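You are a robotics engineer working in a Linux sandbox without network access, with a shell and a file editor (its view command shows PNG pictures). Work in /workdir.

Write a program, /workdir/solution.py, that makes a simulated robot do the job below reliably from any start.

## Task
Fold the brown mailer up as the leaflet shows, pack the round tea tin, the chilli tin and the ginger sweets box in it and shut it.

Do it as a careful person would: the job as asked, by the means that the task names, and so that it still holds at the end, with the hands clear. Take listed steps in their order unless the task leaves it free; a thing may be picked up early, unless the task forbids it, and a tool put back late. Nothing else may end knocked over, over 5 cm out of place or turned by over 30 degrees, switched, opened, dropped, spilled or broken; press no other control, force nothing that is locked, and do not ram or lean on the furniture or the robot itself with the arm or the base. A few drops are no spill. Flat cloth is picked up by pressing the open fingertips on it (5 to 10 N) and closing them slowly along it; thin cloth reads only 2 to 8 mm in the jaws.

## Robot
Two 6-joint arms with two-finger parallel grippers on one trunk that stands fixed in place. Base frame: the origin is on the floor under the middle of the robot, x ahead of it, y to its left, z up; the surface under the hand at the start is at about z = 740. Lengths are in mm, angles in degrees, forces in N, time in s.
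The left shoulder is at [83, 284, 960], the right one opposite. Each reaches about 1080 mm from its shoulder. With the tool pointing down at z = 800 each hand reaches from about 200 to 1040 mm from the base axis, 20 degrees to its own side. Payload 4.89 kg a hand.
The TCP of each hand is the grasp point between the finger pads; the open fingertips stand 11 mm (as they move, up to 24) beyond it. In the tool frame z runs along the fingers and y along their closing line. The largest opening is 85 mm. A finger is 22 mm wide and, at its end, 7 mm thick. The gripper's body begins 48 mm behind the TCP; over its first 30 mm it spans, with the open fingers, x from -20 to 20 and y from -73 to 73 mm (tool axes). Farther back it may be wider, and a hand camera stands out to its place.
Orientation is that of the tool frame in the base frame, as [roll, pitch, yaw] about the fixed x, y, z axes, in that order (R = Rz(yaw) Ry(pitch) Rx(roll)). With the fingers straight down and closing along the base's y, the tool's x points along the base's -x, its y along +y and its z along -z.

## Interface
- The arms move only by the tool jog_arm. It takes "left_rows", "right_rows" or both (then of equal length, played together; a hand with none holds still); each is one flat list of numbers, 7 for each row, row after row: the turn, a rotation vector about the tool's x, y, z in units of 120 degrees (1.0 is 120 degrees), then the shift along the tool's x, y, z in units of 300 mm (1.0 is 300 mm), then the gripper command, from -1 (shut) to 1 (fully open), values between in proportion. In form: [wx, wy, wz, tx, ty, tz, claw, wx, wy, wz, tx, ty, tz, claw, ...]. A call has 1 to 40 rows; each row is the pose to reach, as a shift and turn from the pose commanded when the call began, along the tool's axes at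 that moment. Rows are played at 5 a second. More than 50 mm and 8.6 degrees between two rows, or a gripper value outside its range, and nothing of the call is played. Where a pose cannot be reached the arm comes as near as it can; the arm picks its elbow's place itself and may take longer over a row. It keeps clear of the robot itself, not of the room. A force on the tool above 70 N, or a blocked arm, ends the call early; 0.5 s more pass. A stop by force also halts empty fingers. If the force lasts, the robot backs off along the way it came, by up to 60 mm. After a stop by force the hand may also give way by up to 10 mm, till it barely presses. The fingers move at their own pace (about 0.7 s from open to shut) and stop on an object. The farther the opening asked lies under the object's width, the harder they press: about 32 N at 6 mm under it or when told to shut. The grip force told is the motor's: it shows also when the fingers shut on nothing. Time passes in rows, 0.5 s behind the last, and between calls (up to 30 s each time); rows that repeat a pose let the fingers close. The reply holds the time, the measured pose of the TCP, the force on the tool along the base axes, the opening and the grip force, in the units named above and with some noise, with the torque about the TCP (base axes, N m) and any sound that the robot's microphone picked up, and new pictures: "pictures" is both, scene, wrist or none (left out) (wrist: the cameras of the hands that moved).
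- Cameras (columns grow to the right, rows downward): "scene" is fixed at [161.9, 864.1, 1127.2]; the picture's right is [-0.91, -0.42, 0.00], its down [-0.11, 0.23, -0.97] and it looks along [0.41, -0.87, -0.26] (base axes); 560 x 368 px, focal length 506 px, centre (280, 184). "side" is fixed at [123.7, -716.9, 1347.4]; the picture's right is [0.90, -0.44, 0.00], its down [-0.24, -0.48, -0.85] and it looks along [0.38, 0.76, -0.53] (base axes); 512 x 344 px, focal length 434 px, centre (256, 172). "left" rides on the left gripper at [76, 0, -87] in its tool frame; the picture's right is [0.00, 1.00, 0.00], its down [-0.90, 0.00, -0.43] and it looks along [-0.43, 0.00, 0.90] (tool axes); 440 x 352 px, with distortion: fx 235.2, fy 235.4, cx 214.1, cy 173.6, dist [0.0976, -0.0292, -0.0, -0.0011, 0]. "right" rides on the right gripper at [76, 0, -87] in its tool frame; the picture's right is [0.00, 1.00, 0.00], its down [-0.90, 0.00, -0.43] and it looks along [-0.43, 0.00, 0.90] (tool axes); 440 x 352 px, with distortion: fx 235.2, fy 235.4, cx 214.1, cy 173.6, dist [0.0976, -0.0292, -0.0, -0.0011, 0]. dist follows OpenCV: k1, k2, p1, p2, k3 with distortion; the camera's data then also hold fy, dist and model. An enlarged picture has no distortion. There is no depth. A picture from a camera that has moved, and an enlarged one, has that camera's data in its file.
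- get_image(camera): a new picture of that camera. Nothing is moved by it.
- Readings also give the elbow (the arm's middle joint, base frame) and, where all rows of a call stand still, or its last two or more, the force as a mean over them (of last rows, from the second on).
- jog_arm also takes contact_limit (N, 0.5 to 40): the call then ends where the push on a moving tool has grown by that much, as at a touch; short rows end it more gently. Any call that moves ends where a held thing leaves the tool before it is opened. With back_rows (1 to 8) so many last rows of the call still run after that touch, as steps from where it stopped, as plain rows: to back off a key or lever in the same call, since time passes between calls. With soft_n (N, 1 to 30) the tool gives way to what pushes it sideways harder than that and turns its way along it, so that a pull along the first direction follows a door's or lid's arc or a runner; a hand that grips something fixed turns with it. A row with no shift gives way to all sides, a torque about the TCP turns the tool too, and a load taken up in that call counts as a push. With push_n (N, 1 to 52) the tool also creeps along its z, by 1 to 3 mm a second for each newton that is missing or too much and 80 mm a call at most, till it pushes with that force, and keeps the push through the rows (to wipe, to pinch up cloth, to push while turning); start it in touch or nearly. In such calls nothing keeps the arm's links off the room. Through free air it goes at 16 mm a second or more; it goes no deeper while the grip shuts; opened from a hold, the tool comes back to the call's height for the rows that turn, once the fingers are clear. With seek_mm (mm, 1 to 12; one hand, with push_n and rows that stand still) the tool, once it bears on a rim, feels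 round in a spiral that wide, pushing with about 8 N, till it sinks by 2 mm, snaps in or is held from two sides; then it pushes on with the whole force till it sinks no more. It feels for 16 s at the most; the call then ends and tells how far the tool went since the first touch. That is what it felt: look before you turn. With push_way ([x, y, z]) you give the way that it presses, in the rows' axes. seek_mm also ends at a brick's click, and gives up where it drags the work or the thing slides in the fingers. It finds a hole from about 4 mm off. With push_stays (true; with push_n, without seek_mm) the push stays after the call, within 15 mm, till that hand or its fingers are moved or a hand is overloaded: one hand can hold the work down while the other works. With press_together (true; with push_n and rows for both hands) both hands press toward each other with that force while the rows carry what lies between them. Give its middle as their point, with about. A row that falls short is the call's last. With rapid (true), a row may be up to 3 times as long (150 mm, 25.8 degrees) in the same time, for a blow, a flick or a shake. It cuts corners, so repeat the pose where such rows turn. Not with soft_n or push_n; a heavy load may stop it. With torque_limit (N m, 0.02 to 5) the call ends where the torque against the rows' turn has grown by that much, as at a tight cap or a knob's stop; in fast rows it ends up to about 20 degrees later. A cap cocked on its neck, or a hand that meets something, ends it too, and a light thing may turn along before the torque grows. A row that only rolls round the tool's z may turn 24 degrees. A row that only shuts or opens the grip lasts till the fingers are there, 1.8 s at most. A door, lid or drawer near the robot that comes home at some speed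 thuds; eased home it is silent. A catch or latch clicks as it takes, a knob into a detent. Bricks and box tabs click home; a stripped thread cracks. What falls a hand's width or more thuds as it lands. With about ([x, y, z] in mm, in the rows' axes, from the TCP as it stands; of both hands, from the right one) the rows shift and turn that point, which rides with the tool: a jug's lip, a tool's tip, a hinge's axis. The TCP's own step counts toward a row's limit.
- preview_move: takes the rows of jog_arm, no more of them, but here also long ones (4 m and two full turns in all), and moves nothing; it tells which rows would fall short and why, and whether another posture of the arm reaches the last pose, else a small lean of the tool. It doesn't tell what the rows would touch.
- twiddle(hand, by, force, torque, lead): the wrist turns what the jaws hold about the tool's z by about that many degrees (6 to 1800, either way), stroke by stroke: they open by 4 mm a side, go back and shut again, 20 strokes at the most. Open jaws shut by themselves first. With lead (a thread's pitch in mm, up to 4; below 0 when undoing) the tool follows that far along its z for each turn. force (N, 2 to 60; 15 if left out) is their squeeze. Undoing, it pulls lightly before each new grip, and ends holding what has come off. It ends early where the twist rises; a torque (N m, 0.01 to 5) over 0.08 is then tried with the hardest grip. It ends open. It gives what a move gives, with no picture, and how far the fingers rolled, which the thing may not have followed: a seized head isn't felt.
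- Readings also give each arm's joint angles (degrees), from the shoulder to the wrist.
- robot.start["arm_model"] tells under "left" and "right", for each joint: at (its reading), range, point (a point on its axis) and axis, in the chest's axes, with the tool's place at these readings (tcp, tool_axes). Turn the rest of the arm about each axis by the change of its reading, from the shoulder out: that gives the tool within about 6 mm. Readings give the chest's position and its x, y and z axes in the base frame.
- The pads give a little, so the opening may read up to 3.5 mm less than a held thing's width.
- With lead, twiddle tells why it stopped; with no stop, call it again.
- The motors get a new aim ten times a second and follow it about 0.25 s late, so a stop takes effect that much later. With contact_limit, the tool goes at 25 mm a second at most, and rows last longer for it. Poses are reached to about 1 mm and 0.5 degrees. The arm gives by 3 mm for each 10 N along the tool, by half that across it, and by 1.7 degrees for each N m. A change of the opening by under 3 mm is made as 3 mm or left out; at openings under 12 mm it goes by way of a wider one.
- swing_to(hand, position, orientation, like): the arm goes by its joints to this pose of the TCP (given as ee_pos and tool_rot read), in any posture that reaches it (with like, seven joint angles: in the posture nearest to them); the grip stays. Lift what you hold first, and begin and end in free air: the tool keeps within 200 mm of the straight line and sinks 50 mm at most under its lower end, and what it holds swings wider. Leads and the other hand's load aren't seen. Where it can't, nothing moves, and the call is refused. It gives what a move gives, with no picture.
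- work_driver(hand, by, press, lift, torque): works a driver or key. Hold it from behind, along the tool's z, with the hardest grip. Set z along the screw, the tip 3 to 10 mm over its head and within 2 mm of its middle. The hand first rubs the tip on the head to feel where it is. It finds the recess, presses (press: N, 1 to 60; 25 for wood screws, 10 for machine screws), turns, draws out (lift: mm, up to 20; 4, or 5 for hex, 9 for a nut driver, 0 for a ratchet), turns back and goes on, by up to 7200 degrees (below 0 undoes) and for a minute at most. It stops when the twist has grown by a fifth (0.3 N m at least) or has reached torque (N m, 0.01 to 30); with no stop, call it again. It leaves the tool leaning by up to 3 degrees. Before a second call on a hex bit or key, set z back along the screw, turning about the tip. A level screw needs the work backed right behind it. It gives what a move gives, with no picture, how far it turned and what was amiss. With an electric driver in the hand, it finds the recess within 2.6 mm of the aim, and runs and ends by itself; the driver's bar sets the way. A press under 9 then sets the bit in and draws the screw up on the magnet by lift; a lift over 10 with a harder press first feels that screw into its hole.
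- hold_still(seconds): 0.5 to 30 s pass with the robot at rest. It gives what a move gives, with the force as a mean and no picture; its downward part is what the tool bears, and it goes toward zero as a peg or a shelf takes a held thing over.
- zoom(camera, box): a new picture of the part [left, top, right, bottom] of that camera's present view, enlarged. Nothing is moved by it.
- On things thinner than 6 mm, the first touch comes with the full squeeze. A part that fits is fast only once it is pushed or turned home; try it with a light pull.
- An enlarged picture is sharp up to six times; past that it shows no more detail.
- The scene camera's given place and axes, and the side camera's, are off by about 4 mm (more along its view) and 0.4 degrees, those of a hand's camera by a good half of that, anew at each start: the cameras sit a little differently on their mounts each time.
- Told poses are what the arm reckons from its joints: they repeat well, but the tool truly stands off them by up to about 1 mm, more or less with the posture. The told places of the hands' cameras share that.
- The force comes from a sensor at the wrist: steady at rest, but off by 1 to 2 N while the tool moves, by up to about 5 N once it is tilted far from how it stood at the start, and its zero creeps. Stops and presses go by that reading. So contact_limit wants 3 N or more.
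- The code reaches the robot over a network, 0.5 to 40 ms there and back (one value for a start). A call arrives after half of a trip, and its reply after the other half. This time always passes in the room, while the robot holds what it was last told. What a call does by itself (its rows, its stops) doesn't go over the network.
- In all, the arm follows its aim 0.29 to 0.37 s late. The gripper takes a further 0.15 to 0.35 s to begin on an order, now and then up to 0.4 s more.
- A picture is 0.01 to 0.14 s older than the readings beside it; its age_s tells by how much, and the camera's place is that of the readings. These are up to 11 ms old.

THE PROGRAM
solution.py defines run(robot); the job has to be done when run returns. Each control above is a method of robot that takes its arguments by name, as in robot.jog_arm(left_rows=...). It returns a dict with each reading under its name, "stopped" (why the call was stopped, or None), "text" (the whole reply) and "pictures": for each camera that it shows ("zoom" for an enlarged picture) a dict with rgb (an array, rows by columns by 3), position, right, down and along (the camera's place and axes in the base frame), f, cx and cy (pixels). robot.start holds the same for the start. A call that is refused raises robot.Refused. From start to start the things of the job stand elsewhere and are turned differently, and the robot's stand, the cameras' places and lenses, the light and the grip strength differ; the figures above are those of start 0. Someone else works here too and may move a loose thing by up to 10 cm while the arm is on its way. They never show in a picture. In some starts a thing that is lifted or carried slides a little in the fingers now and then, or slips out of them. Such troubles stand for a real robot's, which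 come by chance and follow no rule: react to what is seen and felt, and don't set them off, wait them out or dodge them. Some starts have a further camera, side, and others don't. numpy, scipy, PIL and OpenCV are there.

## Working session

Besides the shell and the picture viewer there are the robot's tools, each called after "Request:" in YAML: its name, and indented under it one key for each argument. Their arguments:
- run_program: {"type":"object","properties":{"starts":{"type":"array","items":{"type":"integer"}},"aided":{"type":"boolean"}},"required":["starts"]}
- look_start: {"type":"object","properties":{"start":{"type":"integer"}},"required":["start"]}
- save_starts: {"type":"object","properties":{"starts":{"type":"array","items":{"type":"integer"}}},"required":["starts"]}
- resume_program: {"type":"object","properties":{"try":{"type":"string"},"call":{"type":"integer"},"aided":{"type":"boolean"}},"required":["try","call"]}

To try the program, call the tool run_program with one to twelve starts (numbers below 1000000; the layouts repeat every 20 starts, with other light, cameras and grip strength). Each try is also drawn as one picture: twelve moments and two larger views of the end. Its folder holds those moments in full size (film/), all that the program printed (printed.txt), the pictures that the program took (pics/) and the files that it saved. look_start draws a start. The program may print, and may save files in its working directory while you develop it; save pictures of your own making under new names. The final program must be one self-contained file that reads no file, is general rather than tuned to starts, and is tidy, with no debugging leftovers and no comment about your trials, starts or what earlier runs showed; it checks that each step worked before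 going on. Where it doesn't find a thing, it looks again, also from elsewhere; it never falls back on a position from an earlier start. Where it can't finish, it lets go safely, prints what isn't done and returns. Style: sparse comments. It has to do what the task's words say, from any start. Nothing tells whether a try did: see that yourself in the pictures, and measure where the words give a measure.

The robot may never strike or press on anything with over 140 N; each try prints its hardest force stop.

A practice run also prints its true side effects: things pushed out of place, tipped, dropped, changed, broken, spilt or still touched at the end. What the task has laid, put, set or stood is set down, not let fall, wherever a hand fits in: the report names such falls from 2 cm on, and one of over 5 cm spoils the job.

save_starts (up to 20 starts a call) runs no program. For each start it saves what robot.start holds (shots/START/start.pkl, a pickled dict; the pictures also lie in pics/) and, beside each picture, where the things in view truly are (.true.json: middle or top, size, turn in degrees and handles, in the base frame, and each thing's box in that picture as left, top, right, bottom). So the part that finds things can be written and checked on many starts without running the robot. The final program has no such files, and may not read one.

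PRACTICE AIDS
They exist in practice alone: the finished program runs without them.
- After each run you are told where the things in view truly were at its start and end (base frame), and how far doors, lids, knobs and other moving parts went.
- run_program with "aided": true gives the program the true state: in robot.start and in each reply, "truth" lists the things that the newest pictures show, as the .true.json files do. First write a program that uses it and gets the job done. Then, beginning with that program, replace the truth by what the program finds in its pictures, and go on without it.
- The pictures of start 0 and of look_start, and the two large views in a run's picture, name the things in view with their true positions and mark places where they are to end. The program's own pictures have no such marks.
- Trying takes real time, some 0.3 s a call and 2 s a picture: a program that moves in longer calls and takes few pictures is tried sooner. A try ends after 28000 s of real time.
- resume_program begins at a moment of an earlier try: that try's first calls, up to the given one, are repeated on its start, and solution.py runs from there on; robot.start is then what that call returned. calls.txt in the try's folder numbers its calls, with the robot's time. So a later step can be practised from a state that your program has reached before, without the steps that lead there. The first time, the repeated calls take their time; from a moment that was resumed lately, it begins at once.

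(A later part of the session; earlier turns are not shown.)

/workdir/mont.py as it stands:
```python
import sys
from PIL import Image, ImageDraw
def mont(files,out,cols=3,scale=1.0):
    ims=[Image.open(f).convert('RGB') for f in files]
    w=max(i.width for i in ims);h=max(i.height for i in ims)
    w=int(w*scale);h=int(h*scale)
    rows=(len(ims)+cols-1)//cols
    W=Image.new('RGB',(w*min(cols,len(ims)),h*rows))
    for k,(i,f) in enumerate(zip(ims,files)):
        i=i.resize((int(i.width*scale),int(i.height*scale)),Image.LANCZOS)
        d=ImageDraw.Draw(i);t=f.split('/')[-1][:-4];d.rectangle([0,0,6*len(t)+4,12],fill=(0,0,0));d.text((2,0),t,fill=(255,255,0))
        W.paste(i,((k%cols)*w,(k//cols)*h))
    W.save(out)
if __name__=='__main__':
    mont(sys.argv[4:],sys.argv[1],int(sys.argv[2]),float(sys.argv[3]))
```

View /workdir/runs/076_start119/film.png

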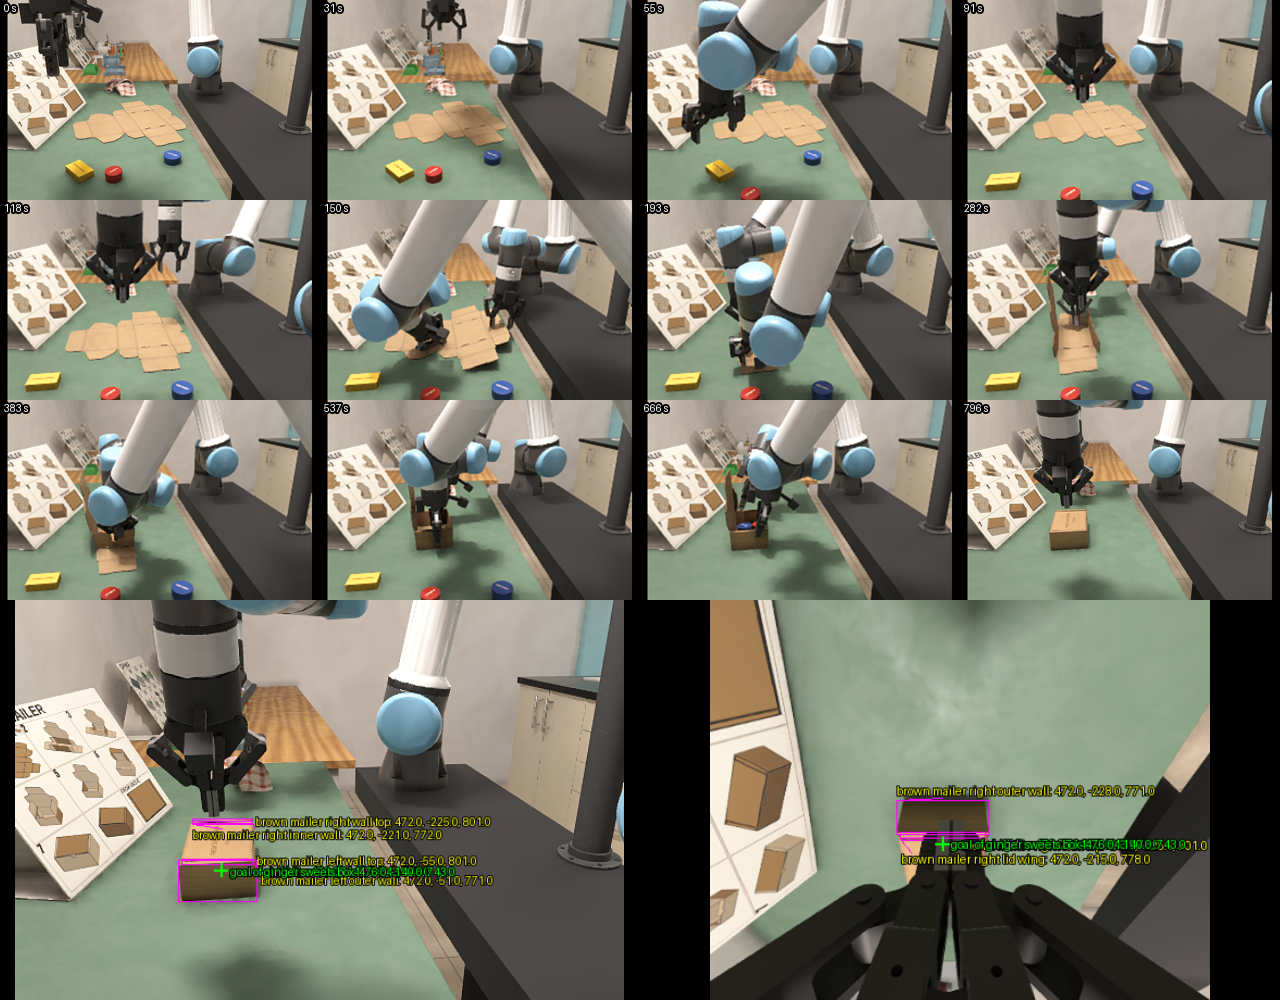

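```bash
cd /workdir; ls v | head -60; sed -i "/print('   pushes'/d" src/c_fold.py; ls -S runs/00[1-3]*/pics/*zoom*.png 2>/dev/null | head
```

```text
m.png
m2.png
o.png
o1.png
scene_a.png
scene_b.png
runs/002_start1/pics/005_zoom.png
runs/002_start1/pics/003_zoom.png
runs/002_start1/pics/002_zoom.png
runs/002_start1/pics/004_zoom.png
runs/002_start1/pics/006_zoom.png
runs/002_start1/pics/001_zoom.png
runs/003_start1/pics/005_zoom.png
runs/003_start1/pics/002_zoom.png
runs/003_start1/pics/007_zoom.png
runs/003_start1/pics/010_zoom.png
```

```bash
cd /workdir; python3 mont.py v/m.png 3 0.9 runs/002_start1/pics/00[1-6]_zoom.png
```

```text
(no output)
```

View /workdir/v/m.png

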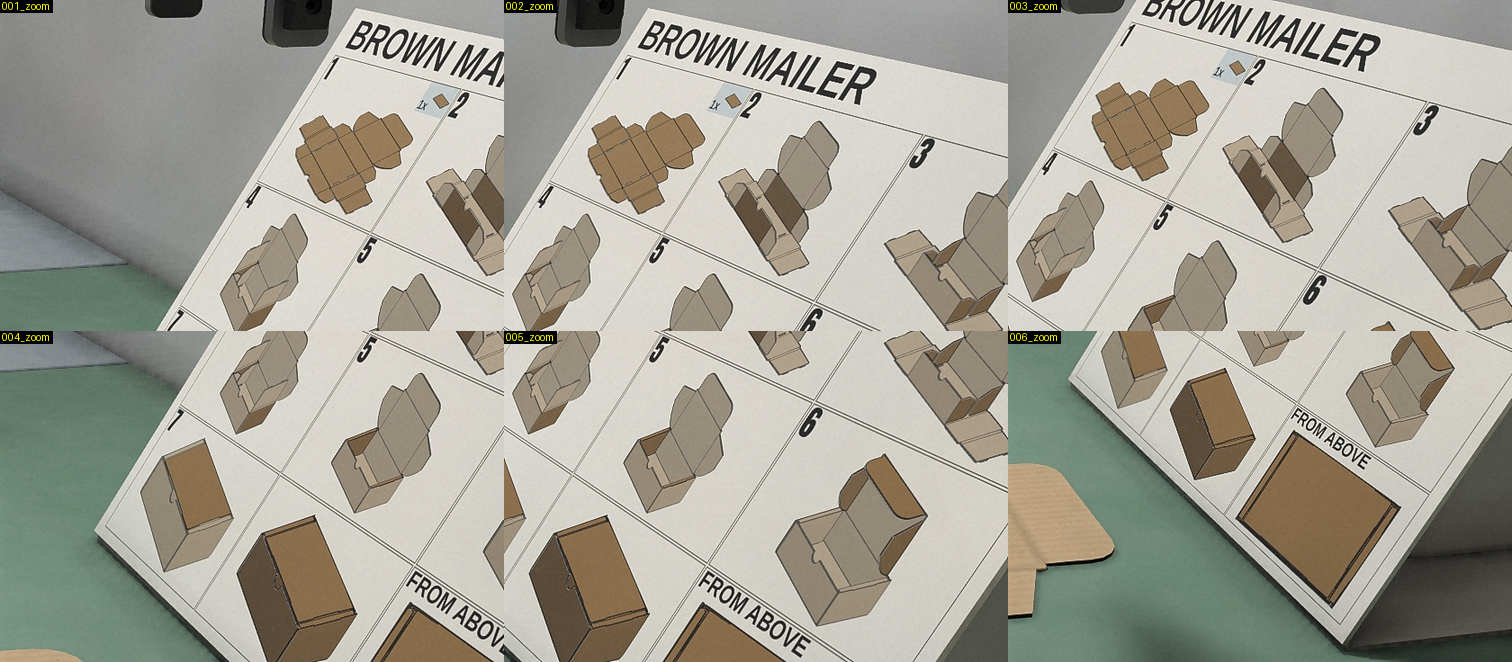

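```bash
cd /workdir; grep -H -E "(carry|grasp) l -> False" runs/0[5-7]*/log.txt | cut -c6-90
```

```text
050_start16/log.txt:[37] grasp l -> False | l [265.4 25.4 93.5] F[0.6 -0.4 -0.8] w69
062_start16/log.txt:[245] grasp l -> False | l [133.9 0.9 94.1] F[-0.4 -0.7 -0.5] w69
062_start16/log.txt:[251] grasp l -> False | l [134.6 1.3 93.0] F[-0.3 -0.8 -0.3] w69
062_start16/log.txt:[257] grasp l -> False | l [134.5 1.1 93.3] F[-0.2 -0.7 -0.4] w69
062_start16/log.txt:[263] grasp l -> False | l [133.6 3.8 93.4] F[-0.4 -0.4 -0.5] w69
062_start16/log.txt:[269] grasp l -> False | l [133.8 1.7 93.2] F[-0.0 -0.8 -0.4] w69
065_start16/log.txt:[268] carry l -> False | l [140.1 0.2 118.0] F[-0.2 -0.6 -0.7] w3
066_start108/log.txt:[248] carry l -> False | l [189.9 0.4 78.0] F[-1.0 0.1 -0.7] w32
066_start111/log.txt:[24] grasp l -> False | l [213.6 245.2 95.1] F[-0.9 0.2 -0.5] w6
070_start115/log.txt:[27] carry l -> False | l [390.6 201.5 81.8] F[0.1 0.1 -0.3] w33
074_start104/log.txt:[196] carry l -> False | l [190.0 0.5 79.1] F[-0.0 0.4 -0.7] w39
074_start104/log.txt:[225] grasp l -> False | l [355.7 9.9 94.0] F[0.2 0.1 -0.9] w63
074_start107/log.txt:[27] carry l -> False | l [335.4 132.7 77.5] F[0.6 -0.2 -1.1] w3
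074_start107/log.txt:[209] carry l -> False | l [344.1 41.8 81.6] F[0.6 0.0 0.0] w33
074_start117/log.txt:[34] grasp l -> False | l [277.2 -23.9 93.0] F[-0.3 -0.3 -0.3] w
074_start118/log.txt:[34] grasp l -> False | l [247.4 167.1 90.8] F[0.0 -0.8 0.5] w62
076_start101/log.txt:[34] grasp l -> False | l [283.4 31.3 93.1] F[-0.1 0.1 -1.4] w69
076_start118/log.txt:[210] carry l -> False | l [349.6 103.2 82.1] F[0.0 -0.2 -0.5] w
```

Request:
run_program:
  starts: [120,121,124,125,126,128,129,130,131,132]
  aided: true

```text
start 120: the program ran to its end; ended at 778 s after 277 calls; force stops 0; side effects: none; picture: runs/077_start120/film.png
truly, at the start (base frame, mm): brown mailer middle [385.0, -141.0, 741.0], turned -62.0 degrees; round tea tin middle [375.0, 140.0, 751.0], turned -87.0 degrees; brown mailer inside top [388.0, -139.0, 743.0], turned -62.0 degrees; chilli tin middle [497.0, 220.0, 752.0], turned 73.0 degrees; ginger sweets box middle [599.0, 159.0, 750.0], turned -26.0 degrees; brown mailer right lid wing middle [578.0, -150.0, 741.0], turned to 0.0 degrees (shut 90.0, open 0.0); mailer leaflet middle [784.0, -208.0, 873.0], turned -99.0 degrees; brown mailer right back ear middle [509.0, -199.0, 741.0], turned to 0.0 degrees (shut 90.0, open 0.0); brown mailer lid middle [531.0, -64.0, 741.0], turned to -0.0 degrees (shut 90.0, open 0.0); brown mailer back wall middle [459.0, -102.0, 741.0], turned to -0.0 degrees (shut 90.0, open 0.0); brown mailer tuck flap middle [600.0, -27.0, 741.0], turned to -0.0 degrees (shut 90.0, open 0.0); brown mailer right outer wall middle [440.0, -246.0, 741.0], turned to -0.0 degrees (shut 90.0, open 0.0); brown mailer right wall top middle [456.0, -275.0, 741.0], turned to 0.0 degrees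 (shut 90.0, open 0.0); brown mailer right inner wall middle [471.0, -303.0, 741.0], turned to 0.0 degrees (shut 90.0, open 0.0); brown mailer left lid wing middle [485.0, 24.0, 741.0], turned to 0.0 degrees (shut 90.0, open 0.0); brown mailer left back ear middle [406.0, -7.0, 741.0], turned to 0.0 degrees (shut 90.0, open 0.0)
truly, at the end (base frame, mm): brown mailer middle [482.0, -140.0, 741.0], turned -90.0 degrees; round tea tin middle [504.0, -181.0, 754.0], turned -85.0 degrees; brown mailer inside top [486.0, -140.0, 743.0], turned -90.0 degrees; chilli tin middle [458.0, -182.0, 755.0], turned 72.0 degrees; ginger sweets box middle [482.0, -117.0, 753.0], turned 1.0 degrees; brown mailer left wall top middle [482.0, -55.0, 801.0], turned to 87.8 degrees (shut 90.0, open 0.0); brown mailer right wall top middle [481.0, -225.0, 801.0], turned to 88.8 degrees (shut 90.0, open 0.0); brown mailer left outer wall middle [482.0, -51.0, 771.0], turned to 89.5 degrees (shut 90.0, open 0.0); brown mailer right outer wall middle [481.0, -229.0, 771.0], turned to 89.5 degrees (shut 90.0, open 0.0); brown mailer left front ear middle [452.0, -55.0, 770.0], turned to 89.5 degrees (shut 90.0, open 0.0); brown mailer right lid wing middle [482.0, -216.0, 777.0], turned to 92.6 degrees (shut 90.0, open 0.0); brown mailer left inner wall middle [482.0, -59.0, 772.0], turned to 91.4 degrees (shut 90.0, open 0.0); brown mailer left lid wing middle [483.0, -65.0, 777.0], turned to 95.3 degrees (shut 90.0, open 0.0); brown mailer right front ear middle [451.0, -225.0, 770.0], turned to 89.5 degrees (shut 90.0, open 0.0); brown mailer right inner wall middle [481.0, -221.0, 772.0], turned to 90.5 degrees (shut 90.0, open 0.0); brown mailer left back ear middle [512.0, -55.0,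 769.0], turned to 89.5 degrees (shut 90.0, open 0.0)
truly, parts that move: brown mailer right lid wing turns from 90 (shut) to 0 (open) degrees: 0 at the start, 0 to 156.5 on the way, 92.6 at the end; brown mailer right back ear turns from 90 (shut) to 0 (open) degrees: 0 at the start, -8.4 to 149.2 on the way, 89.6 at the end; brown mailer lid turns from 90 (shut) to 0 (open) degrees: -0 at the start, -1.8 to 90.6 on the way, 90.6 at the end; brown mailer back wall turns from 90 (shut) to 0 (open) degrees: -0 at the start, -0.1 to 144.9 on the way, 91.1 at the end; brown mailer tuck flap turns from 90 (shut) to 0 (open) degrees: -0 at the start, -0 to 109.7 on the way, 88.9 at the end; brown mailer right outer wall turns from 90 (shut) to 0 (open) degrees: -0 at the start, -0.1 to 90.4 on the way, 89.5 at the end; brown mailer right wall top turns from 90 (shut) to 0 (open) degrees: 0 at the start, 0 to 98.6 on the way, 88.8 at the end; brown mailer right inner wall turns from 90 (shut) to 0 (open) degrees: 0 at the start, 0 to 108.6 on the way, 90.5 at the end

start 121: the program ran to its end; ended at 784 s after 280 calls; force stops 0; side effects: none; picture: runs/077_start121/film.png
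truly, at the start (base frame, mm): brown mailer middle [326.0, -143.0, 741.0], turned -95.0 degrees; round tea tin middle [383.0, 136.0, 751.0], turned 86.0 degrees; brown mailer inside top [330.0, -144.0, 743.0], turned -95.0 degrees; chilli tin middle [463.0, 154.0, 752.0], turned 150.0 degrees; ginger sweets box middle [562.0, 128.0, 750.0], turned -12.0 degrees; mailer leaflet middle [766.0, -160.0, 873.0], turned -94.0 degrees; brown mailer right lid wing middle [482.0, -257.0, 741.0], turned to 0.0 degrees (shut 90.0, open 0.0); brown mailer tuck flap middle [568.0, -167.0, 741.0], turned to -0.0 degrees (shut 90.0, open 0.0); brown mailer lid middle [491.0, -159.0, 741.0], turned to -0.0 degrees (shut 90.0, open 0.0); brown mailer right back ear middle [397.0, -259.0, 741.0], turned to 0.0 degrees (shut 90.0, open 0.0); brown mailer back wall middle [409.0, -151.0, 741.0], turned to -0.0 degrees (shut 90.0, open 0.0); brown mailer left lid wing middle [501.0, -61.0, 741.0], turned to 0.0 degrees (shut 90.0, open 0.0); tea towel middle [444.0, -579.0, 760.0], its own corners [[447.0, -574.0, 741.0], [365.0, -477.0, 744.0], [507.0, -537.0, 741.0], [431.0, -738.0, 741.0]], 27% lying open; brown mailer right wall top middle [312.0, -294.0, 741.0], turned to 0.0 degrees (shut 90.0, open 0.0); brown mailer right outer wall middle [315.0, -261.0, 741.0], turned to -0.0 degrees (shut 90.0, open 0.0); brown mailer right inner wall middle [308.0, -326.0, 741.0], turned to 0.0 degrees (shut 90.0, open 0.0)
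truly, at the end (base frame, mm): brown mailer middle [482.0, -140.0, 741.0], turned -90.0 degrees; round tea tin middle [503.0, -179.0, 754.0], turned 83.0 degrees; brown mailer inside top [486.0, -140.0, 743.0], turned -90.0 degrees; chilli tin middle [457.0, -181.0, 755.0], turned 127.0 degrees; ginger sweets box middle [481.0, -117.0, 753.0], turned 0.0 degrees; brown mailer left wall top middle [482.0, -54.0, 801.0], turned to 86.7 degrees (shut 90.0, open 0.0); brown mailer right wall top middle [481.0, -225.0, 801.0], turned to 86.8 degrees (shut 90.0, open 0.0); brown mailer left outer wall middle [482.0, -51.0, 771.0], turned to 89.5 degrees (shut 90.0, open 0.0); brown mailer right outer wall middle [481.0, -228.0, 771.0], turned to 89.5 degrees (shut 90.0, open 0.0); brown mailer left front ear middle [451.0, -54.0, 770.0], turned to 89.5 degrees (shut 90.0, open 0.0); brown mailer left lid wing middle [482.0, -64.0, 778.0], turned to 94.3 degrees (shut 90.0, open 0.0); brown mailer left inner wall middle [482.0, -58.0, 772.0], turned to 92.6 degrees (shut 90.0, open 0.0); brown mailer right front ear middle [451.0, -225.0, 770.0], turned to 89.5 degrees (shut 90.0, open 0.0); brown mailer right lid wing middle [482.0, -215.0, 778.0], turned to 94.3 degrees (shut 90.0, open 0.0); brown mailer right inner wall middle [481.0, -221.0, 772.0], turned to 92.5 degrees (shut 90.0, open 0.0); brown mailer left back ear middle [512.0, -55.0, 769.0], turned to 89.5 degrees (shut 90.0, open 0.0)
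truly, parts that move: brown mailer right lid wing turns from 90 (shut) to 0 (open) degrees: 0 at the start, 0 to 159 on the way, 94.3 at the end; brown mailer tuck flap turns from 90 (shut) to 0 (open) degrees: -0 at the start, -0.3 to 110.4 on the way, 89.2 at the end; brown mailer lid turns from 90 (shut) to 0 (open) degrees: -0 at the start, -1.7 to 90.4 on the way, 90.4 at the end; brown mailer right back ear turns from 90 (shut) to 0 (open) degrees: 0 at the start, -6.9 to 150.2 on the way, 89.7 at the end; brown mailer back wall turns from 90 (shut) to 0 (open) degrees: -0 at the start, -0.1 to 144.1 on the way, 91.1 at the end; brown mailer left lid wing turns from 90 (shut) to 0 (open) degrees: 0 at the start, 0 to 159.3 on the way, 94.3 at the end; brown mailer right wall top turns from 90 (shut) to 0 (open) degrees: 0 at the start, 0 to 98.1 on the way, 86.8 at the end; brown mailer right outer wall turns from 90 (shut) to 0 (open) degrees: -0 at the start, -0.1 to 90.4 on the way, 89.5 at the end

start 124: the program ran to its end; ended at 741 s after 266 calls; force stops 0; side effects: none; picture: runs/077_start124/film.png
truly, at the start (base frame, mm): brown mailer middle [317.0, -120.0, 741.0], turned -84.0 degrees; round tea tin middle [361.0, 188.0, 751.0], turned -100.0 degrees; brown mailer inside top [321.0, -119.0, 743.0], turned -84.0 degrees; chilli tin middle [456.0, 214.0, 752.0], turned 76.0 degrees; ginger sweets box middle [530.0, 113.0, 750.0], turned 87.0 degrees; brown mailer right lid wing middle [492.0, -202.0, 741.0], turned to 0.0 degrees (shut 90.0, open 0.0); brown mailer lid middle [482.0, -104.0, 741.0], turned to -0.0 degrees (shut 90.0, open 0.0); brown mailer tuck flap middle [560.0, -96.0, 741.0], turned to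 -0.0 degrees (shut 90.0, open 0.0); mailer leaflet middle [750.0, -154.0, 873.0], turned -97.0 degrees; brown mailer right back ear middle [410.0, -220.0, 741.0], turned to 0.0 degrees (shut 90.0, open 0.0); brown mailer back wall middle [401.0, -111.0, 741.0], turned to -0.0 degrees (shut 90.0, open 0.0); brown mailer right outer wall middle [329.0, -237.0, 741.0], turned to -0.0 degrees (shut 90.0, open 0.0); brown mailer left lid wing middle [473.0, -5.0, 741.0], turned to 0.0 degrees (shut 90.0, open 0.0); brown mailer right wall top middle [332.0, -270.0, 741.0], turned to 0.0 degrees (shut 90.0, open 0.0); brown mailer right inner wall middle [335.0, -302.0, 741.0], turned to 0.0 degrees (shut 90.0, open 0.0); brown mailer left back ear middle [389.0, -4.0, 741.0], turned to 0.0 degrees (shut 90.0, open 0.0)
truly, at the end (base frame, mm): brown mailer middle [471.0, -139.0, 741.0], turned -90.0 degrees; round tea tin middle [493.0, -180.0, 754.0], turned -98.0 degrees; brown mailer inside top [475.0, -139.0, 743.0], turned -90.0 degrees; chilli tin middle [447.0, -180.0, 755.0], turned 79.0 degrees; ginger sweets box middle [470.0, -117.0, 753.0], turned 0.0 degrees; brown mailer left wall top middle [471.0, -54.0, 801.0], turned to 87.8 degrees (shut 90.0, open 0.0); brown mailer right wall top middle [470.0, -224.0, 801.0], turned to 87.9 degrees (shut 90.0, open 0.0); brown mailer left outer wall middle [471.0, -51.0, 771.0], turned to 89.5 degrees (shut 90.0, open 0.0); brown mailer right outer wall middle [470.0, -228.0, 771.0], turned to 89.5 degrees (shut 90.0, open 0.0); brown mailer left front ear middle [440.0, -54.0, 770.0], turned to 89.5 degrees (shut 90.0, open 0.0); brown mailer left lid wing middle [471.0, -64.0, 778.0], turned to 94.4 degrees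 (shut 90.0, open 0.0); brown mailer left inner wall middle [471.0, -58.0, 772.0], turned to 91.5 degrees (shut 90.0, open 0.0); brown mailer right front ear middle [440.0, -224.0, 770.0], turned to 89.5 degrees (shut 90.0, open 0.0); brown mailer right lid wing middle [471.0, -215.0, 778.0], turned to 94.6 degrees (shut 90.0, open 0.0); brown mailer right inner wall middle [470.0, -221.0, 772.0], turned to 91.4 degrees (shut 90.0, open 0.0); brown mailer left back ear middle [501.0, -54.0, 769.0], turned to 89.5 degrees (shut 90.0, open 0.0)
truly, parts that move: brown mailer right lid wing turns from 90 (shut) to 0 (open) degrees: 0 at the start, 0 to 158.9 on the way, 94.6 at the end; brown mailer lid turns from 90 (shut) to 0 (open) degrees: -0 at the start, -1.7 to 90.5 on the way, 90.5 at the end; brown mailer tuck flap turns from 90 (shut) to 0 (open) degrees: -0 at the start, -0 to 111.5 on the way, 89.1 at the end; brown mailer right back ear turns from 90 (shut) to 0 (open) degrees: 0 at the start, -8 to 149.7 on the way, 90 at the end; brown mailer back wall turns from 90 (shut) to 0 (open) degrees: -0 at the start, -0.1 to 144.7 on the way, 91.1 at the end; brown mailer right outer wall turns from 90 (shut) to 0 (open) degrees: -0 at the start, -0.1 to 90.4 on the way, 89.5 at the end; brown mailer left lid wing turns from 90 (shut) to 0 (open) degrees: 0 at the start, 0 to 159.1 on the way, 94.4 at the end; brown mailer right wall top turns from 90 (shut) to 0 (open) degrees: 0 at the start, 0 to 98.2 on the way, 87.9 at the end

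start 125: the program ran to its end; ended at 758 s after 271 calls; force stops 0; side effects: none; picture: runs/077_start125/film.png
truly, at the start (base frame, mm): brown mailer middle [312.0, -111.0, 741.0], turned -99.0 degrees; round tea tin middle [367.0, 157.0, 751.0], turned -146.0 degrees; brown mailer inside top [316.0, -111.0, 743.0], turned -99.0 degrees; chilli tin middle [442.0, 271.0, 752.0], turned -152.0 degrees; ginger sweets box middle [536.0, 215.0, 750.0], turned -32.0 degrees; mailer leaflet middle [767.0, -115.0, 873.0], turned -91.0 degrees; brown mailer tuck flap middle [553.0, -150.0, 741.0], turned to -0.0 degrees (shut 90.0, open 0.0); brown mailer lid middle [476.0, -137.0, 741.0], turned to -0.0 degrees (shut 90.0, open 0.0); brown mailer left lid wing middle [492.0, -40.0, 741.0], turned to 0.0 degrees (shut 90.0, open 0.0); brown mailer right lid wing middle [460.0, -235.0, 741.0], turned to 0.0 degrees (shut 90.0, open 0.0); brown mailer back wall middle [395.0, -124.0, 741.0], turned to -0.0 degrees (shut 90.0, open 0.0); brown mailer left back ear middle [411.0, -17.0, 741.0], turned to 0.0 degrees (shut 90.0, open 0.0); brown mailer left inner wall middle [342.0, 70.0, 741.0], turned to 0.0 degrees (shut 90.0, open 0.0); brown mailer right back ear middle [376.0, -231.0, 741.0], turned to 0.0 degrees (shut 90.0, open 0.0); brown mailer left wall top middle [336.0, 38.0, 741.0], turned to 0.0 degrees (shut 90.0, open 0.0)
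truly, at the end (base frame, mm): brown mailer middle [480.0, -139.0, 741.0], turned -90.0 degrees; round tea tin middle [501.0, -180.0, 754.0], turned -147.0 degrees; brown mailer inside top [484.0, -139.0, 743.0], turned -90.0 degrees; chilli tin middle [456.0, -180.0, 755.0], turned -154.0 degrees; ginger sweets box middle [481.0, -117.0, 753.0], turned 0.0 degrees; brown mailer left wall top middle [481.0, -54.0, 801.0], turned to 87.5 degrees (shut 90.0, open 0.0); brown mailer right wall top middle [480.0, -224.0, 801.0], turned to 87.8 degrees (shut 90.0, open 0.0); brown mailer left outer wall middle [481.0, -50.0, 771.0], turned to 89.5 degrees (shut 90.0, open 0.0); brown mailer right outer wall middle [480.0, -228.0, 771.0], turned to 89.5 degrees (shut 90.0, open 0.0); brown mailer left front ear middle [450.0, -54.0, 770.0], turned to 89.5 degrees (shut 90.0, open 0.0); brown mailer left lid wing middle [481.0, -64.0, 778.0], turned to 96.4 degrees (shut 90.0, open 0.0); brown mailer left inner wall middle [480.0, -58.0, 772.0], turned to 91.8 degrees (shut 90.0, open 0.0); brown mailer right front ear middle [449.0, -224.0, 770.0], turned to 89.5 degrees (shut 90.0, open 0.0); brown mailer right lid wing middle [480.0, -214.0, 778.0], turned to 95.8 degrees (shut 90.0, open 0.0); brown mailer right inner wall middle [480.0, -220.0, 772.0], turned to 91.5 degrees (shut 90.0, open 0.0); brown mailer left back ear middle [510.0, -54.0, 769.0], turned to 89.5 degrees (shut 90.0, open 0.0)
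truly, parts that move: brown mailer tuck flap turns from 90 (shut) to 0 (open) degrees: -0 at the start, -0 to 109.9 on the way, 89.4 at the end; brown mailer lid turns from 90 (shut) to 0 (open) degrees: -0 at the start, -1.5 to 90.2 on the way, 90.2 at the end; brown mailer left lid wing turns from 90 (shut) to 0 (open) degrees: 0 at the start, 0 to 161.8 on the way, 96.4 at the end; brown mailer right lid wing turns from 90 (shut) to 0 (open) degrees: 0 at the start, 0 to 160.9 on the way, 95.8 at the end; brown mailer back wall turns from 90 (shut) to 0 (open) degrees: -0 at the start, -0 to 144.8 on the way, 91.1 at the end; brown mailer left back ear turns from 90 (shut) to 0 (open) degrees: 0 at the start, -19.7 to 149.2 on the way, 89.5 at the end; brown mailer left inner wall turns from 90 (shut) to 0 (open) degrees: 0 at the start, 0 to 109.1 on the way, 91.8 at the end; brown mailer right back ear turns from 90 (shut) to 0 (open) degrees: 0 at the start, -8.3 to 150.3 on the way, 90 at the end

start 126: the program ran to its end; ended at 731 s after 247 calls; force stops 0; side effects: none; picture: runs/077_start126/film.png
truly, at the start (base frame, mm): brown mailer middle [445.0, -132.0, 741.0], turned -83.0 degrees; round tea tin middle [396.0, 175.0, 751.0], turned -105.0 degrees; brown mailer inside top [448.0, -131.0, 743.0], turned -83.0 degrees; chilli tin middle [515.0, 177.0, 752.0], turned 173.0 degrees; ginger sweets box middle [673.0, 88.0, 750.0], turned -119.0 degrees; brown mailer right back ear middle [539.0, -230.0, 741.0], turned to 0.0 degrees (shut 90.0, open 0.0); brown mailer right lid wing middle [621.0, -209.0, 741.0], turned to 0.0 degrees (shut 90.0, open 0.0); brown mailer right wall top middle [463.0, -281.0, 741.0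], turned to 0.0 degrees (shut 90.0, open 0.0); brown mailer right inner wall middle [467.0, -313.0, 741.0], turned to 0.0 degrees (shut 90.0, open 0.0); brown mailer right outer wall middle [459.0, -249.0, 741.0], turned to -0.0 degrees (shut 90.0, open 0.0); brown mailer back wall middle [528.0, -121.0, 741.0], turned to -0.0 degrees (shut 90.0, open 0.0); brown mailer lid middle [609.0, -112.0, 741.0], turned to -0.0 degrees (shut 90.0, open 0.0); brown mailer tuck flap middle [686.0, -102.0, 741.0], turned to -0.0 degrees (shut 90.0, open 0.0); brown mailer right front ear middle [376.0, -249.0, 741.0], turned to -0.0 degrees (shut 90.0, open 0.0); mailer leaflet middle [865.0, -141.0, 873.0], turned -85.0 degrees; brown mailer front wall middle [362.0, -142.0, 741.0], turned to 0.0 degrees (shut 90.0, open 0.0)
truly, at the end (base frame, mm): brown mailer middle [483.0, -139.0, 741.0], turned -90.0 degrees; round tea tin middle [505.0, -179.0, 754.0], turned -104.0 degrees; brown mailer inside top [487.0, -139.0, 743.0], turned -90.0 degrees; chilli tin middle [456.0, -180.0, 755.0], turned 170.0 degrees; ginger sweets box middle [480.0, -116.0, 753.0], turned 180.0 degrees; brown mailer left wall top middle [483.0, -54.0, 801.0], turned to 86.7 degrees (shut 90.0, open 0.0); brown mailer right wall top middle [483.0, -225.0, 801.0], turned to 87.3 degrees (shut 90.0, open 0.0); brown mailer left outer wall middle [483.0, -51.0, 771.0], turned to 89.5 degrees (shut 90.0, open 0.0); brown mailer right outer wall middle [483.0, -228.0, 771.0], turned to 89.5 degrees (shut 90.0, open 0.0); brown mailer left lid wing middle [484.0, -63.0, 778.0], turned to 92.8 degrees (shut 90.0, open 0.0); brown mailer left front ear middle [453.0, -54.0, 770.0], turned to 89.5 degrees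 (shut 90.0, open 0.0); brown mailer left inner wall middle [483.0, -58.0, 772.0], turned to 92.6 degrees (shut 90.0, open 0.0); brown mailer right lid wing middle [484.0, -215.0, 778.0], turned to 92.3 degrees (shut 90.0, open 0.0); brown mailer right front ear middle [453.0, -224.0, 770.0], turned to 89.5 degrees (shut 90.0, open 0.0); brown mailer right inner wall middle [483.0, -221.0, 772.0], turned to 92.0 degrees (shut 90.0, open 0.0); brown mailer left back ear middle [513.0, -54.0, 769.0], turned to 89.5 degrees (shut 90.0, open 0.0)
truly, parts that move: brown mailer right back ear turns from 90 (shut) to 0 (open) degrees: 0 at the start, -6.8 to 148 on the way, 89.9 at the end; brown mailer right lid wing turns from 90 (shut) to 0 (open) degrees: 0 at the start, 0 to 155.8 on the way, 92.3 at the end; brown mailer right wall top turns from 90 (shut) to 0 (open) degrees: 0 at the start, 0 to 98.1 on the way, 87.3 at the end; brown mailer right inner wall turns from 90 (shut) to 0 (open) degrees: 0 at the start, -0.1 to 109.8 on the way, 92 at the end; brown mailer right outer wall turns from 90 (shut) to 0 (open) degrees: -0 at the start, -0.1 to 90.4 on the way, 89.5 at the end; brown mailer back wall turns from 90 (shut) to 0 (open) degrees: -0 at the start, -0.1 to 144 on the way, 91.1 at the end; brown mailer lid turns from 90 (shut) to 0 (open) degrees: -0 at the start, -2 to 90 on the way, 90 at the end; brown mailer tuck flap turns from 90 (shut) to 0 (open) degrees: -0 at the start, -1.3 to 106.3 on the way, 89.6 at the end

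start 128: the program ran to its end; ended at 595 s after 222 calls; force stops 0; side effects: none; picture: runs/077_start128/film.png
truly, at the start (base frame, mm): brown mailer middle [316.0, -231.0, 741.0], turned -103.0 degrees; round tea tin middle [334.0, 36.0, 751.0], turned -126.0 degrees; brown mailer inside top [320.0, -232.0, 743.0], turned -103.0 degrees; chilli tin middle [407.0, 133.0, 752.0], turned 17.0 degrees; ginger sweets box middle [527.0, -31.0, 750.0], turned 49.0 degrees; tea towel middle [444.0, -679.0, 760.0], its own corners [[447.0, -674.0, 741.0], [365.0, -577.0, 744.0], [507.0, -637.0, 741.0], [431.0, -838.0, 741.0]], 27% lying open; brown mailer right lid wing middle [455.0, -365.0, 741.0], turned to 0.0 degrees (shut 90.0, open 0.0); brown mailer tuck flap middle [553.0, -287.0, 741.0], turned to -0.0 degrees (shut 90.0, open 0.0); brown mailer left inner wall middle [358.0, -52.0, 741.0], turned to 0.0 degrees (shut 90.0, open 0.0); brown mailer left lid wing middle [500.0, -173.0, 741.0], turned to 0.0 degrees (shut 90.0, open 0.0); brown mailer left back ear middle [421.0, -144.0, 741.0], turned to 0.0 degrees (shut 90.0, open 0.0); brown mailer left wall top middle [350.0, -84.0, 741.0], turned to 0.0 degrees (shut 90.0, open 0.0); brown mailer right back ear middle [371.0, -355.0, 741.0], turned to 0.0 degrees (shut 90.0, open 0.0); brown mailer lid middle [477.0, -269.0, 741.0], turned to -0.0 degrees (shut 90.0, open 0.0); brown mailer left outer wall middle [343.0, -116.0, 741.0], turned to -0.0 degrees (shut 90.0, open 0.0); mailer leaflet middle [753.0, -210.0, 873.0], turned -94.0 degrees
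truly, at the end (base frame, mm): brown mailer middle [482.0, -142.0, 741.0], turned -87.0 degrees; round tea tin middle [330.0, 240.0, 751.0], turned -120.0 degrees; brown mailer inside top [486.0, -142.0, 743.0], turned -87.0 degrees; chilli tin middle [389.0, 190.0, 752.0], turned 17.0 degrees; ginger sweets box middle [651.0, 89.0, 750.0], turned 0.0 degrees; brown mailer right lid wing middle [542.0, -238.0, 853.0], turned to 0.2 degrees (shut 90.0, open 0.0); brown mailer right wall top middle [487.0, -227.0, 801.0], turned to 88.2 degrees (shut 90.0, open 0.0); brown mailer tuck flap middle [537.0, -139.0, 931.0], turned to 0.1 degrees (shut 90.0, open 0.0); brown mailer right outer wall middle [487.0, -231.0, 771.0], turned to 89.5 degrees (shut 90.0, open 0.0); brown mailer right front ear middle [456.0, -229.0, 770.0], turned to 89.5 degrees (shut 90.0, open 0.0); brown mailer right inner wall middle [486.0, -224.0, 772.0], turned to 91.1 degrees (shut 90.0, open 0.0); brown mailer right back ear middle [517.0, -226.0, 770.0], turned to 89.5 degrees (shut 90.0, open 0.0); brown mailer left front ear middle [446.0, -59.0, 770.0], turned to 89.5 degrees (shut 90.0, open 0.0); brown mailer left outer wall middle [477.0, -54.0, 771.0], turned to 89.5 degrees (shut 90.0, open 0.0); brown mailer left wall top middle [477.0, -57.0, 801.0], turned to 86.9 degrees (shut 90.0, open 0.0); brown mailer left inner wall middle [477.0, -61.0, 772.0], turned to 92.4 degrees (shut 90.0, open 0.0)
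truly, parts that move: brown mailer right lid wing turns from 90 (shut) to 0 (open) degrees: 0 at the start, 0 to 0.3 on the way, 0.2 at the end; brown mailer tuck flap turns from 90 (shut) to 0 (open) degrees: -0 at the start, -0 to 0.1 on the way, 0.1 at the end; brown mailer left inner wall turns from 90 (shut) to 0 (open) degrees: 0 at the start, 0 to 107.7 on the way, 92.4 at the end; brown mailer left lid wing turns from 90 (shut) to 0 (open) degrees: 0 at the start, 0 to 0.7 on the way, 0.5 at the end; brown mailer left back ear turns from 90 (shut) to 0 (open) degrees: 0 at the start, -18.9 to 147.5 on the way, 89.5 at the end; brown mailer left wall top turns from 90 (shut) to 0 (open) degrees: 0 at the start, -1 to 99.1 on the way, 86.9 at the end; brown mailer right back ear turns from 90 (shut) to 0 (open) degrees: 0 at the start, -7.7 to 148.9 on the way, 89.5 at the end; brown mailer lid turns from 90 (shut) to 0 (open) degrees: -0 at the start, -0 to 1.5 on the way, 0.7 at the end

start 129: the program ran to its end; ended at 795 s after 294 calls; force stops 0; side effects: none; picture: runs/077_start129/film.png
truly, at the start (base frame, mm): brown mailer middle [324.0, -206.0, 741.0], turned -78.0 degrees; round tea tin middle [362.0, 62.0, 751.0], turned -90.0 degrees; brown mailer inside top [328.0, -205.0, 743.0], turned -78.0 degrees; chilli tin middle [416.0, 199.0, 752.0], turned -84.0 degrees; ginger sweets box middle [482.0, 82.0, 750.0], turned 7.0 degrees; mailer leaflet middle [755.0, -182.0, 873.0], turned -86.0 degrees; brown mailer right lid wing middle [506.0, -269.0, 741.0], turned to 0.0 degrees (shut 90.0, open 0.0); brown mailer tuck flap middle [562.0, -157.0, 741.0], turned to -0.0 degrees (shut 90.0, open 0.0); brown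 mailer lid middle [486.0, -173.0, 741.0], turned to -0.0 degrees (shut 90.0, open 0.0); brown mailer right back ear middle [426.0, -296.0, 741.0], turned to 0.0 degrees (shut 90.0, open 0.0); brown mailer back wall middle [406.0, -189.0, 741.0], turned to -0.0 degrees (shut 90.0, open 0.0); brown mailer left lid wing middle [466.0, -76.0, 741.0], turned to 0.0 degrees (shut 90.0, open 0.0); brown mailer right inner wall middle [360.0, -385.0, 741.0], turned to 0.0 degrees (shut 90.0, open 0.0); brown mailer right wall top middle [354.0, -354.0, 741.0], turned to 0.0 degrees (shut 90.0, open 0.0); brown mailer right outer wall middle [347.0, -321.0, 741.0], turned to -0.0 degrees (shut 90.0, open 0.0); brown mailer left back ear middle [382.0, -83.0, 741.0], turned to 0.0 degrees (shut 90.0, open 0.0)
truly, at the end (base frame, mm): brown mailer middle [474.0, -139.0, 741.0], turned -90.0 degrees; round tea tin middle [496.0, -181.0, 754.0], turned -90.0 degrees; brown mailer inside top [478.0, -139.0, 743.0], turned -90.0 degrees; chilli tin middle [450.0, -180.0, 755.0], turned -84.0 degrees; ginger sweets box middle [474.0, -116.0, 753.0], turned 0.0 degrees; brown mailer left wall top middle [474.0, -54.0, 801.0], turned to 87.5 degrees (shut 90.0, open 0.0); brown mailer right wall top middle [473.0, -224.0, 801.0], turned to 87.8 degrees (shut 90.0, open 0.0); brown mailer left outer wall middle [474.0, -51.0, 771.0], turned to 89.5 degrees (shut 90.0, open 0.0); brown mailer right outer wall middle [473.0, -228.0, 771.0], turned to 89.6 degrees (shut 90.0, open 0.0); brown mailer left lid wing middle [474.0, -64.0, 778.0], turned to 94.4 degrees (shut 90.0, open 0.0); brown mailer right lid wing middle [474.0, -215.0, 778.0], turned to 94.1 degrees (shut 90.0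, open 0.0); brown mailer left front ear middle [444.0, -54.0, 770.0], turned to 89.5 degrees (shut 90.0, open 0.0); brown mailer right front ear middle [443.0, -224.0, 770.0], turned to 89.5 degrees (shut 90.0, open 0.0); brown mailer right inner wall middle [473.0, -221.0, 772.0], turned to 92.2 degrees (shut 90.0, open 0.0); brown mailer left inner wall middle [474.0, -58.0, 772.0], turned to 91.8 degrees (shut 90.0, open 0.0); brown mailer right back ear middle [503.0, -224.0, 769.0], turned to 89.5 degrees (shut 90.0, open 0.0)
truly, parts that move: brown mailer right lid wing turns from 90 (shut) to 0 (open) degrees: 0 at the start, 0 to 158.3 on the way, 94.1 at the end; brown mailer tuck flap turns from 90 (shut) to 0 (open) degrees: -0 at the start, -0.5 to 110.1 on the way, 89.8 at the end; brown mailer lid turns from 90 (shut) to 0 (open) degrees: -0 at the start, -1.8 to 89.8 on the way, 89.8 at the end; brown mailer right back ear turns from 90 (shut) to 0 (open) degrees: 0 at the start, -8.6 to 150.6 on the way, 89.5 at the end; brown mailer back wall turns from 90 (shut) to 0 (open) degrees: -0 at the start, -0.1 to 145.1 on the way, 91 at the end; brown mailer left lid wing turns from 90 (shut) to 0 (open) degrees: 0 at the start, 0 to 158.9 on the way, 94.4 at the end; brown mailer right inner wall turns from 90 (shut) to 0 (open) degrees: 0 at the start, 0 to 108.5 on the way, 92.2 at the end; brown mailer right wall top turns from 90 (shut) to 0 (open) degrees: 0 at the start, 0 to 98.7 on the way, 87.8 at the end

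start 130: the program ran to its end; ended at 767 s after 276 calls; force stops 0; side effects: none; picture: runs/077_start130/film.png
truly, at the start (base frame, mm): brown mailer middle [319.0, -157.0, 741.0], turned -82.0 degrees; round tea tin middle [325.0, 192.0, 751.0], turned -173.0 degrees; brown mailer inside top [323.0, -157.0, 743.0], turned -82.0 degrees; chilli tin middle [411.0, 163.0, 752.0], turned -22.0 degrees; ginger sweets box middle [530.0, 64.0, 750.0], turned 86.0 degrees; brown mailer right lid wing middle [496.0, -233.0, 741.0], turned to 0.0 degrees (shut 90.0, open 0.0); brown mailer lid middle [483.0, -135.0, 741.0], turned to -0.0 degrees (shut 90.0, open 0.0); brown mailer tuck flap middle [560.0, -125.0, 741.0], turned to -0.0 degrees (shut 90.0, open 0.0); mailer leaflet middle [757.0, -124.0, 873.0], turned -95.0 degrees; brown mailer right back ear middle [414.0, -254.0, 741.0], turned to 0.0 degrees (shut 90.0, open 0.0); brown mailer back wall middle [402.0, -146.0, 741.0], turned to -0.0 degrees (shut 90.0, open 0.0); brown mailer left lid wing middle [470.0, -38.0, 741.0], turned to 0.0 degrees (shut 90.0, open 0.0); brown mailer left back ear middle [386.0, -39.0, 741.0], turned to 0.0 degrees (shut 90.0, open 0.0); brown mailer right outer wall middle [334.0, -274.0, 741.0], turned to -0.0 degrees (shut 90.0, open 0.0); brown mailer right wall top middle [338.0, -307.0, 741.0], turned to 0.0 degrees (shut 90.0, open 0.0); brown mailer right inner wall middle [343.0, -339.0, 741.0], turned to 0.0 degrees (shut 90.0, open 0.0)
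truly, at the end (base frame, mm): brown mailer middle [483.0, -139.0, 741.0], turned -90.0 degrees; round tea tin middle [506.0, -178.0, 754.0], turned -169.0 degrees; brown mailer inside top [487.0, -139.0, 743.0], turned -90.0 degrees; chilli tin middle [460.0, -179.0, 755.0], turned -24.0 degrees; ginger sweets box middle [483.0, -115.0, 753.0], turned 0.0 degrees; brown mailer left wall top middle [483.0, -53.0, 801.0], turned to 86.8 degrees (shut 90.0, open 0.0); brown mailer right wall top middle [483.0, -224.0, 801.0], turned to 89.2 degrees (shut 90.0, open 0.0); brown mailer left outer wall middle [483.0, -50.0, 771.0], turned to 89.5 degrees (shut 90.0, open 0.0); brown mailer right outer wall middle [483.0, -227.0, 771.0], turned to 89.5 degrees (shut 90.0, open 0.0); brown mailer left front ear middle [453.0, -53.0, 770.0], turned to 89.5 degrees (shut 90.0, open 0.0); brown mailer left lid wing middle [484.0, -63.0, 778.0], turned to 93.6 degrees (shut 90.0, open 0.0); brown mailer left inner wall middle [483.0, -57.0, 772.0], turned to 92.5 degrees (shut 90.0, open 0.0); brown mailer right lid wing middle [483.0, -214.0, 777.0], turned to 92.9 degrees (shut 90.0, open 0.0); brown mailer right front ear middle [452.0, -224.0, 770.0], turned to 89.5 degrees (shut 90.0, open 0.0); brown mailer right inner wall middle [483.0, -220.0, 772.0], turned to 90.1 degrees (shut 90.0, open 0.0); brown mailer left back ear middle [513.0, -54.0, 769.0], turned to 89.5 degrees (shut 90.0, open 0.0)
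truly, parts that move: brown mailer right lid wing turns from 90 (shut) to 0 (open) degrees: 0 at the start, 0 to 156.4 on the way, 92.9 at the end; brown mailer lid turns from 90 (shut) to 0 (open) degrees: -0 at the start, -1.9 to 90.5 on the way, 90.5 at the end; brown mailer tuck flap turns from 90 (shut) to 0 (open) degrees: -0 at the start, -0.5 to 104.1 on the way, 89.1 at the end; brown mailer right back ear turns from 90 (shut) to 0 (open) degrees: 0 at the start, -8.9 to 152.1 on the way, 90 at the end; brown mailer back wall turns from 90 (shut) to 0 (open) degrees: -0 at the start, -0 to 145.2 on the way, 91.1 at the end; brown mailer left lid wing turns from 90 (shut) to 0 (open) degrees: 0 at the start, 0 to 158.6 on the way, 93.6 at the end; brown mailer left back ear turns from 90 (shut) to 0 (open) degrees: 0 at the start, -20.9 to 151.8 on the way, 89.5 at the end; brown mailer right outer wall turns from 90 (shut) to 0 (open) degrees: -0 at the start, -0.1 to 90.4 on the way, 89.5 at the end

start 131: the program ran to its end; ended at 787 s after 279 calls; force stops 0; side effects: none; picture: runs/077_start131/film.png
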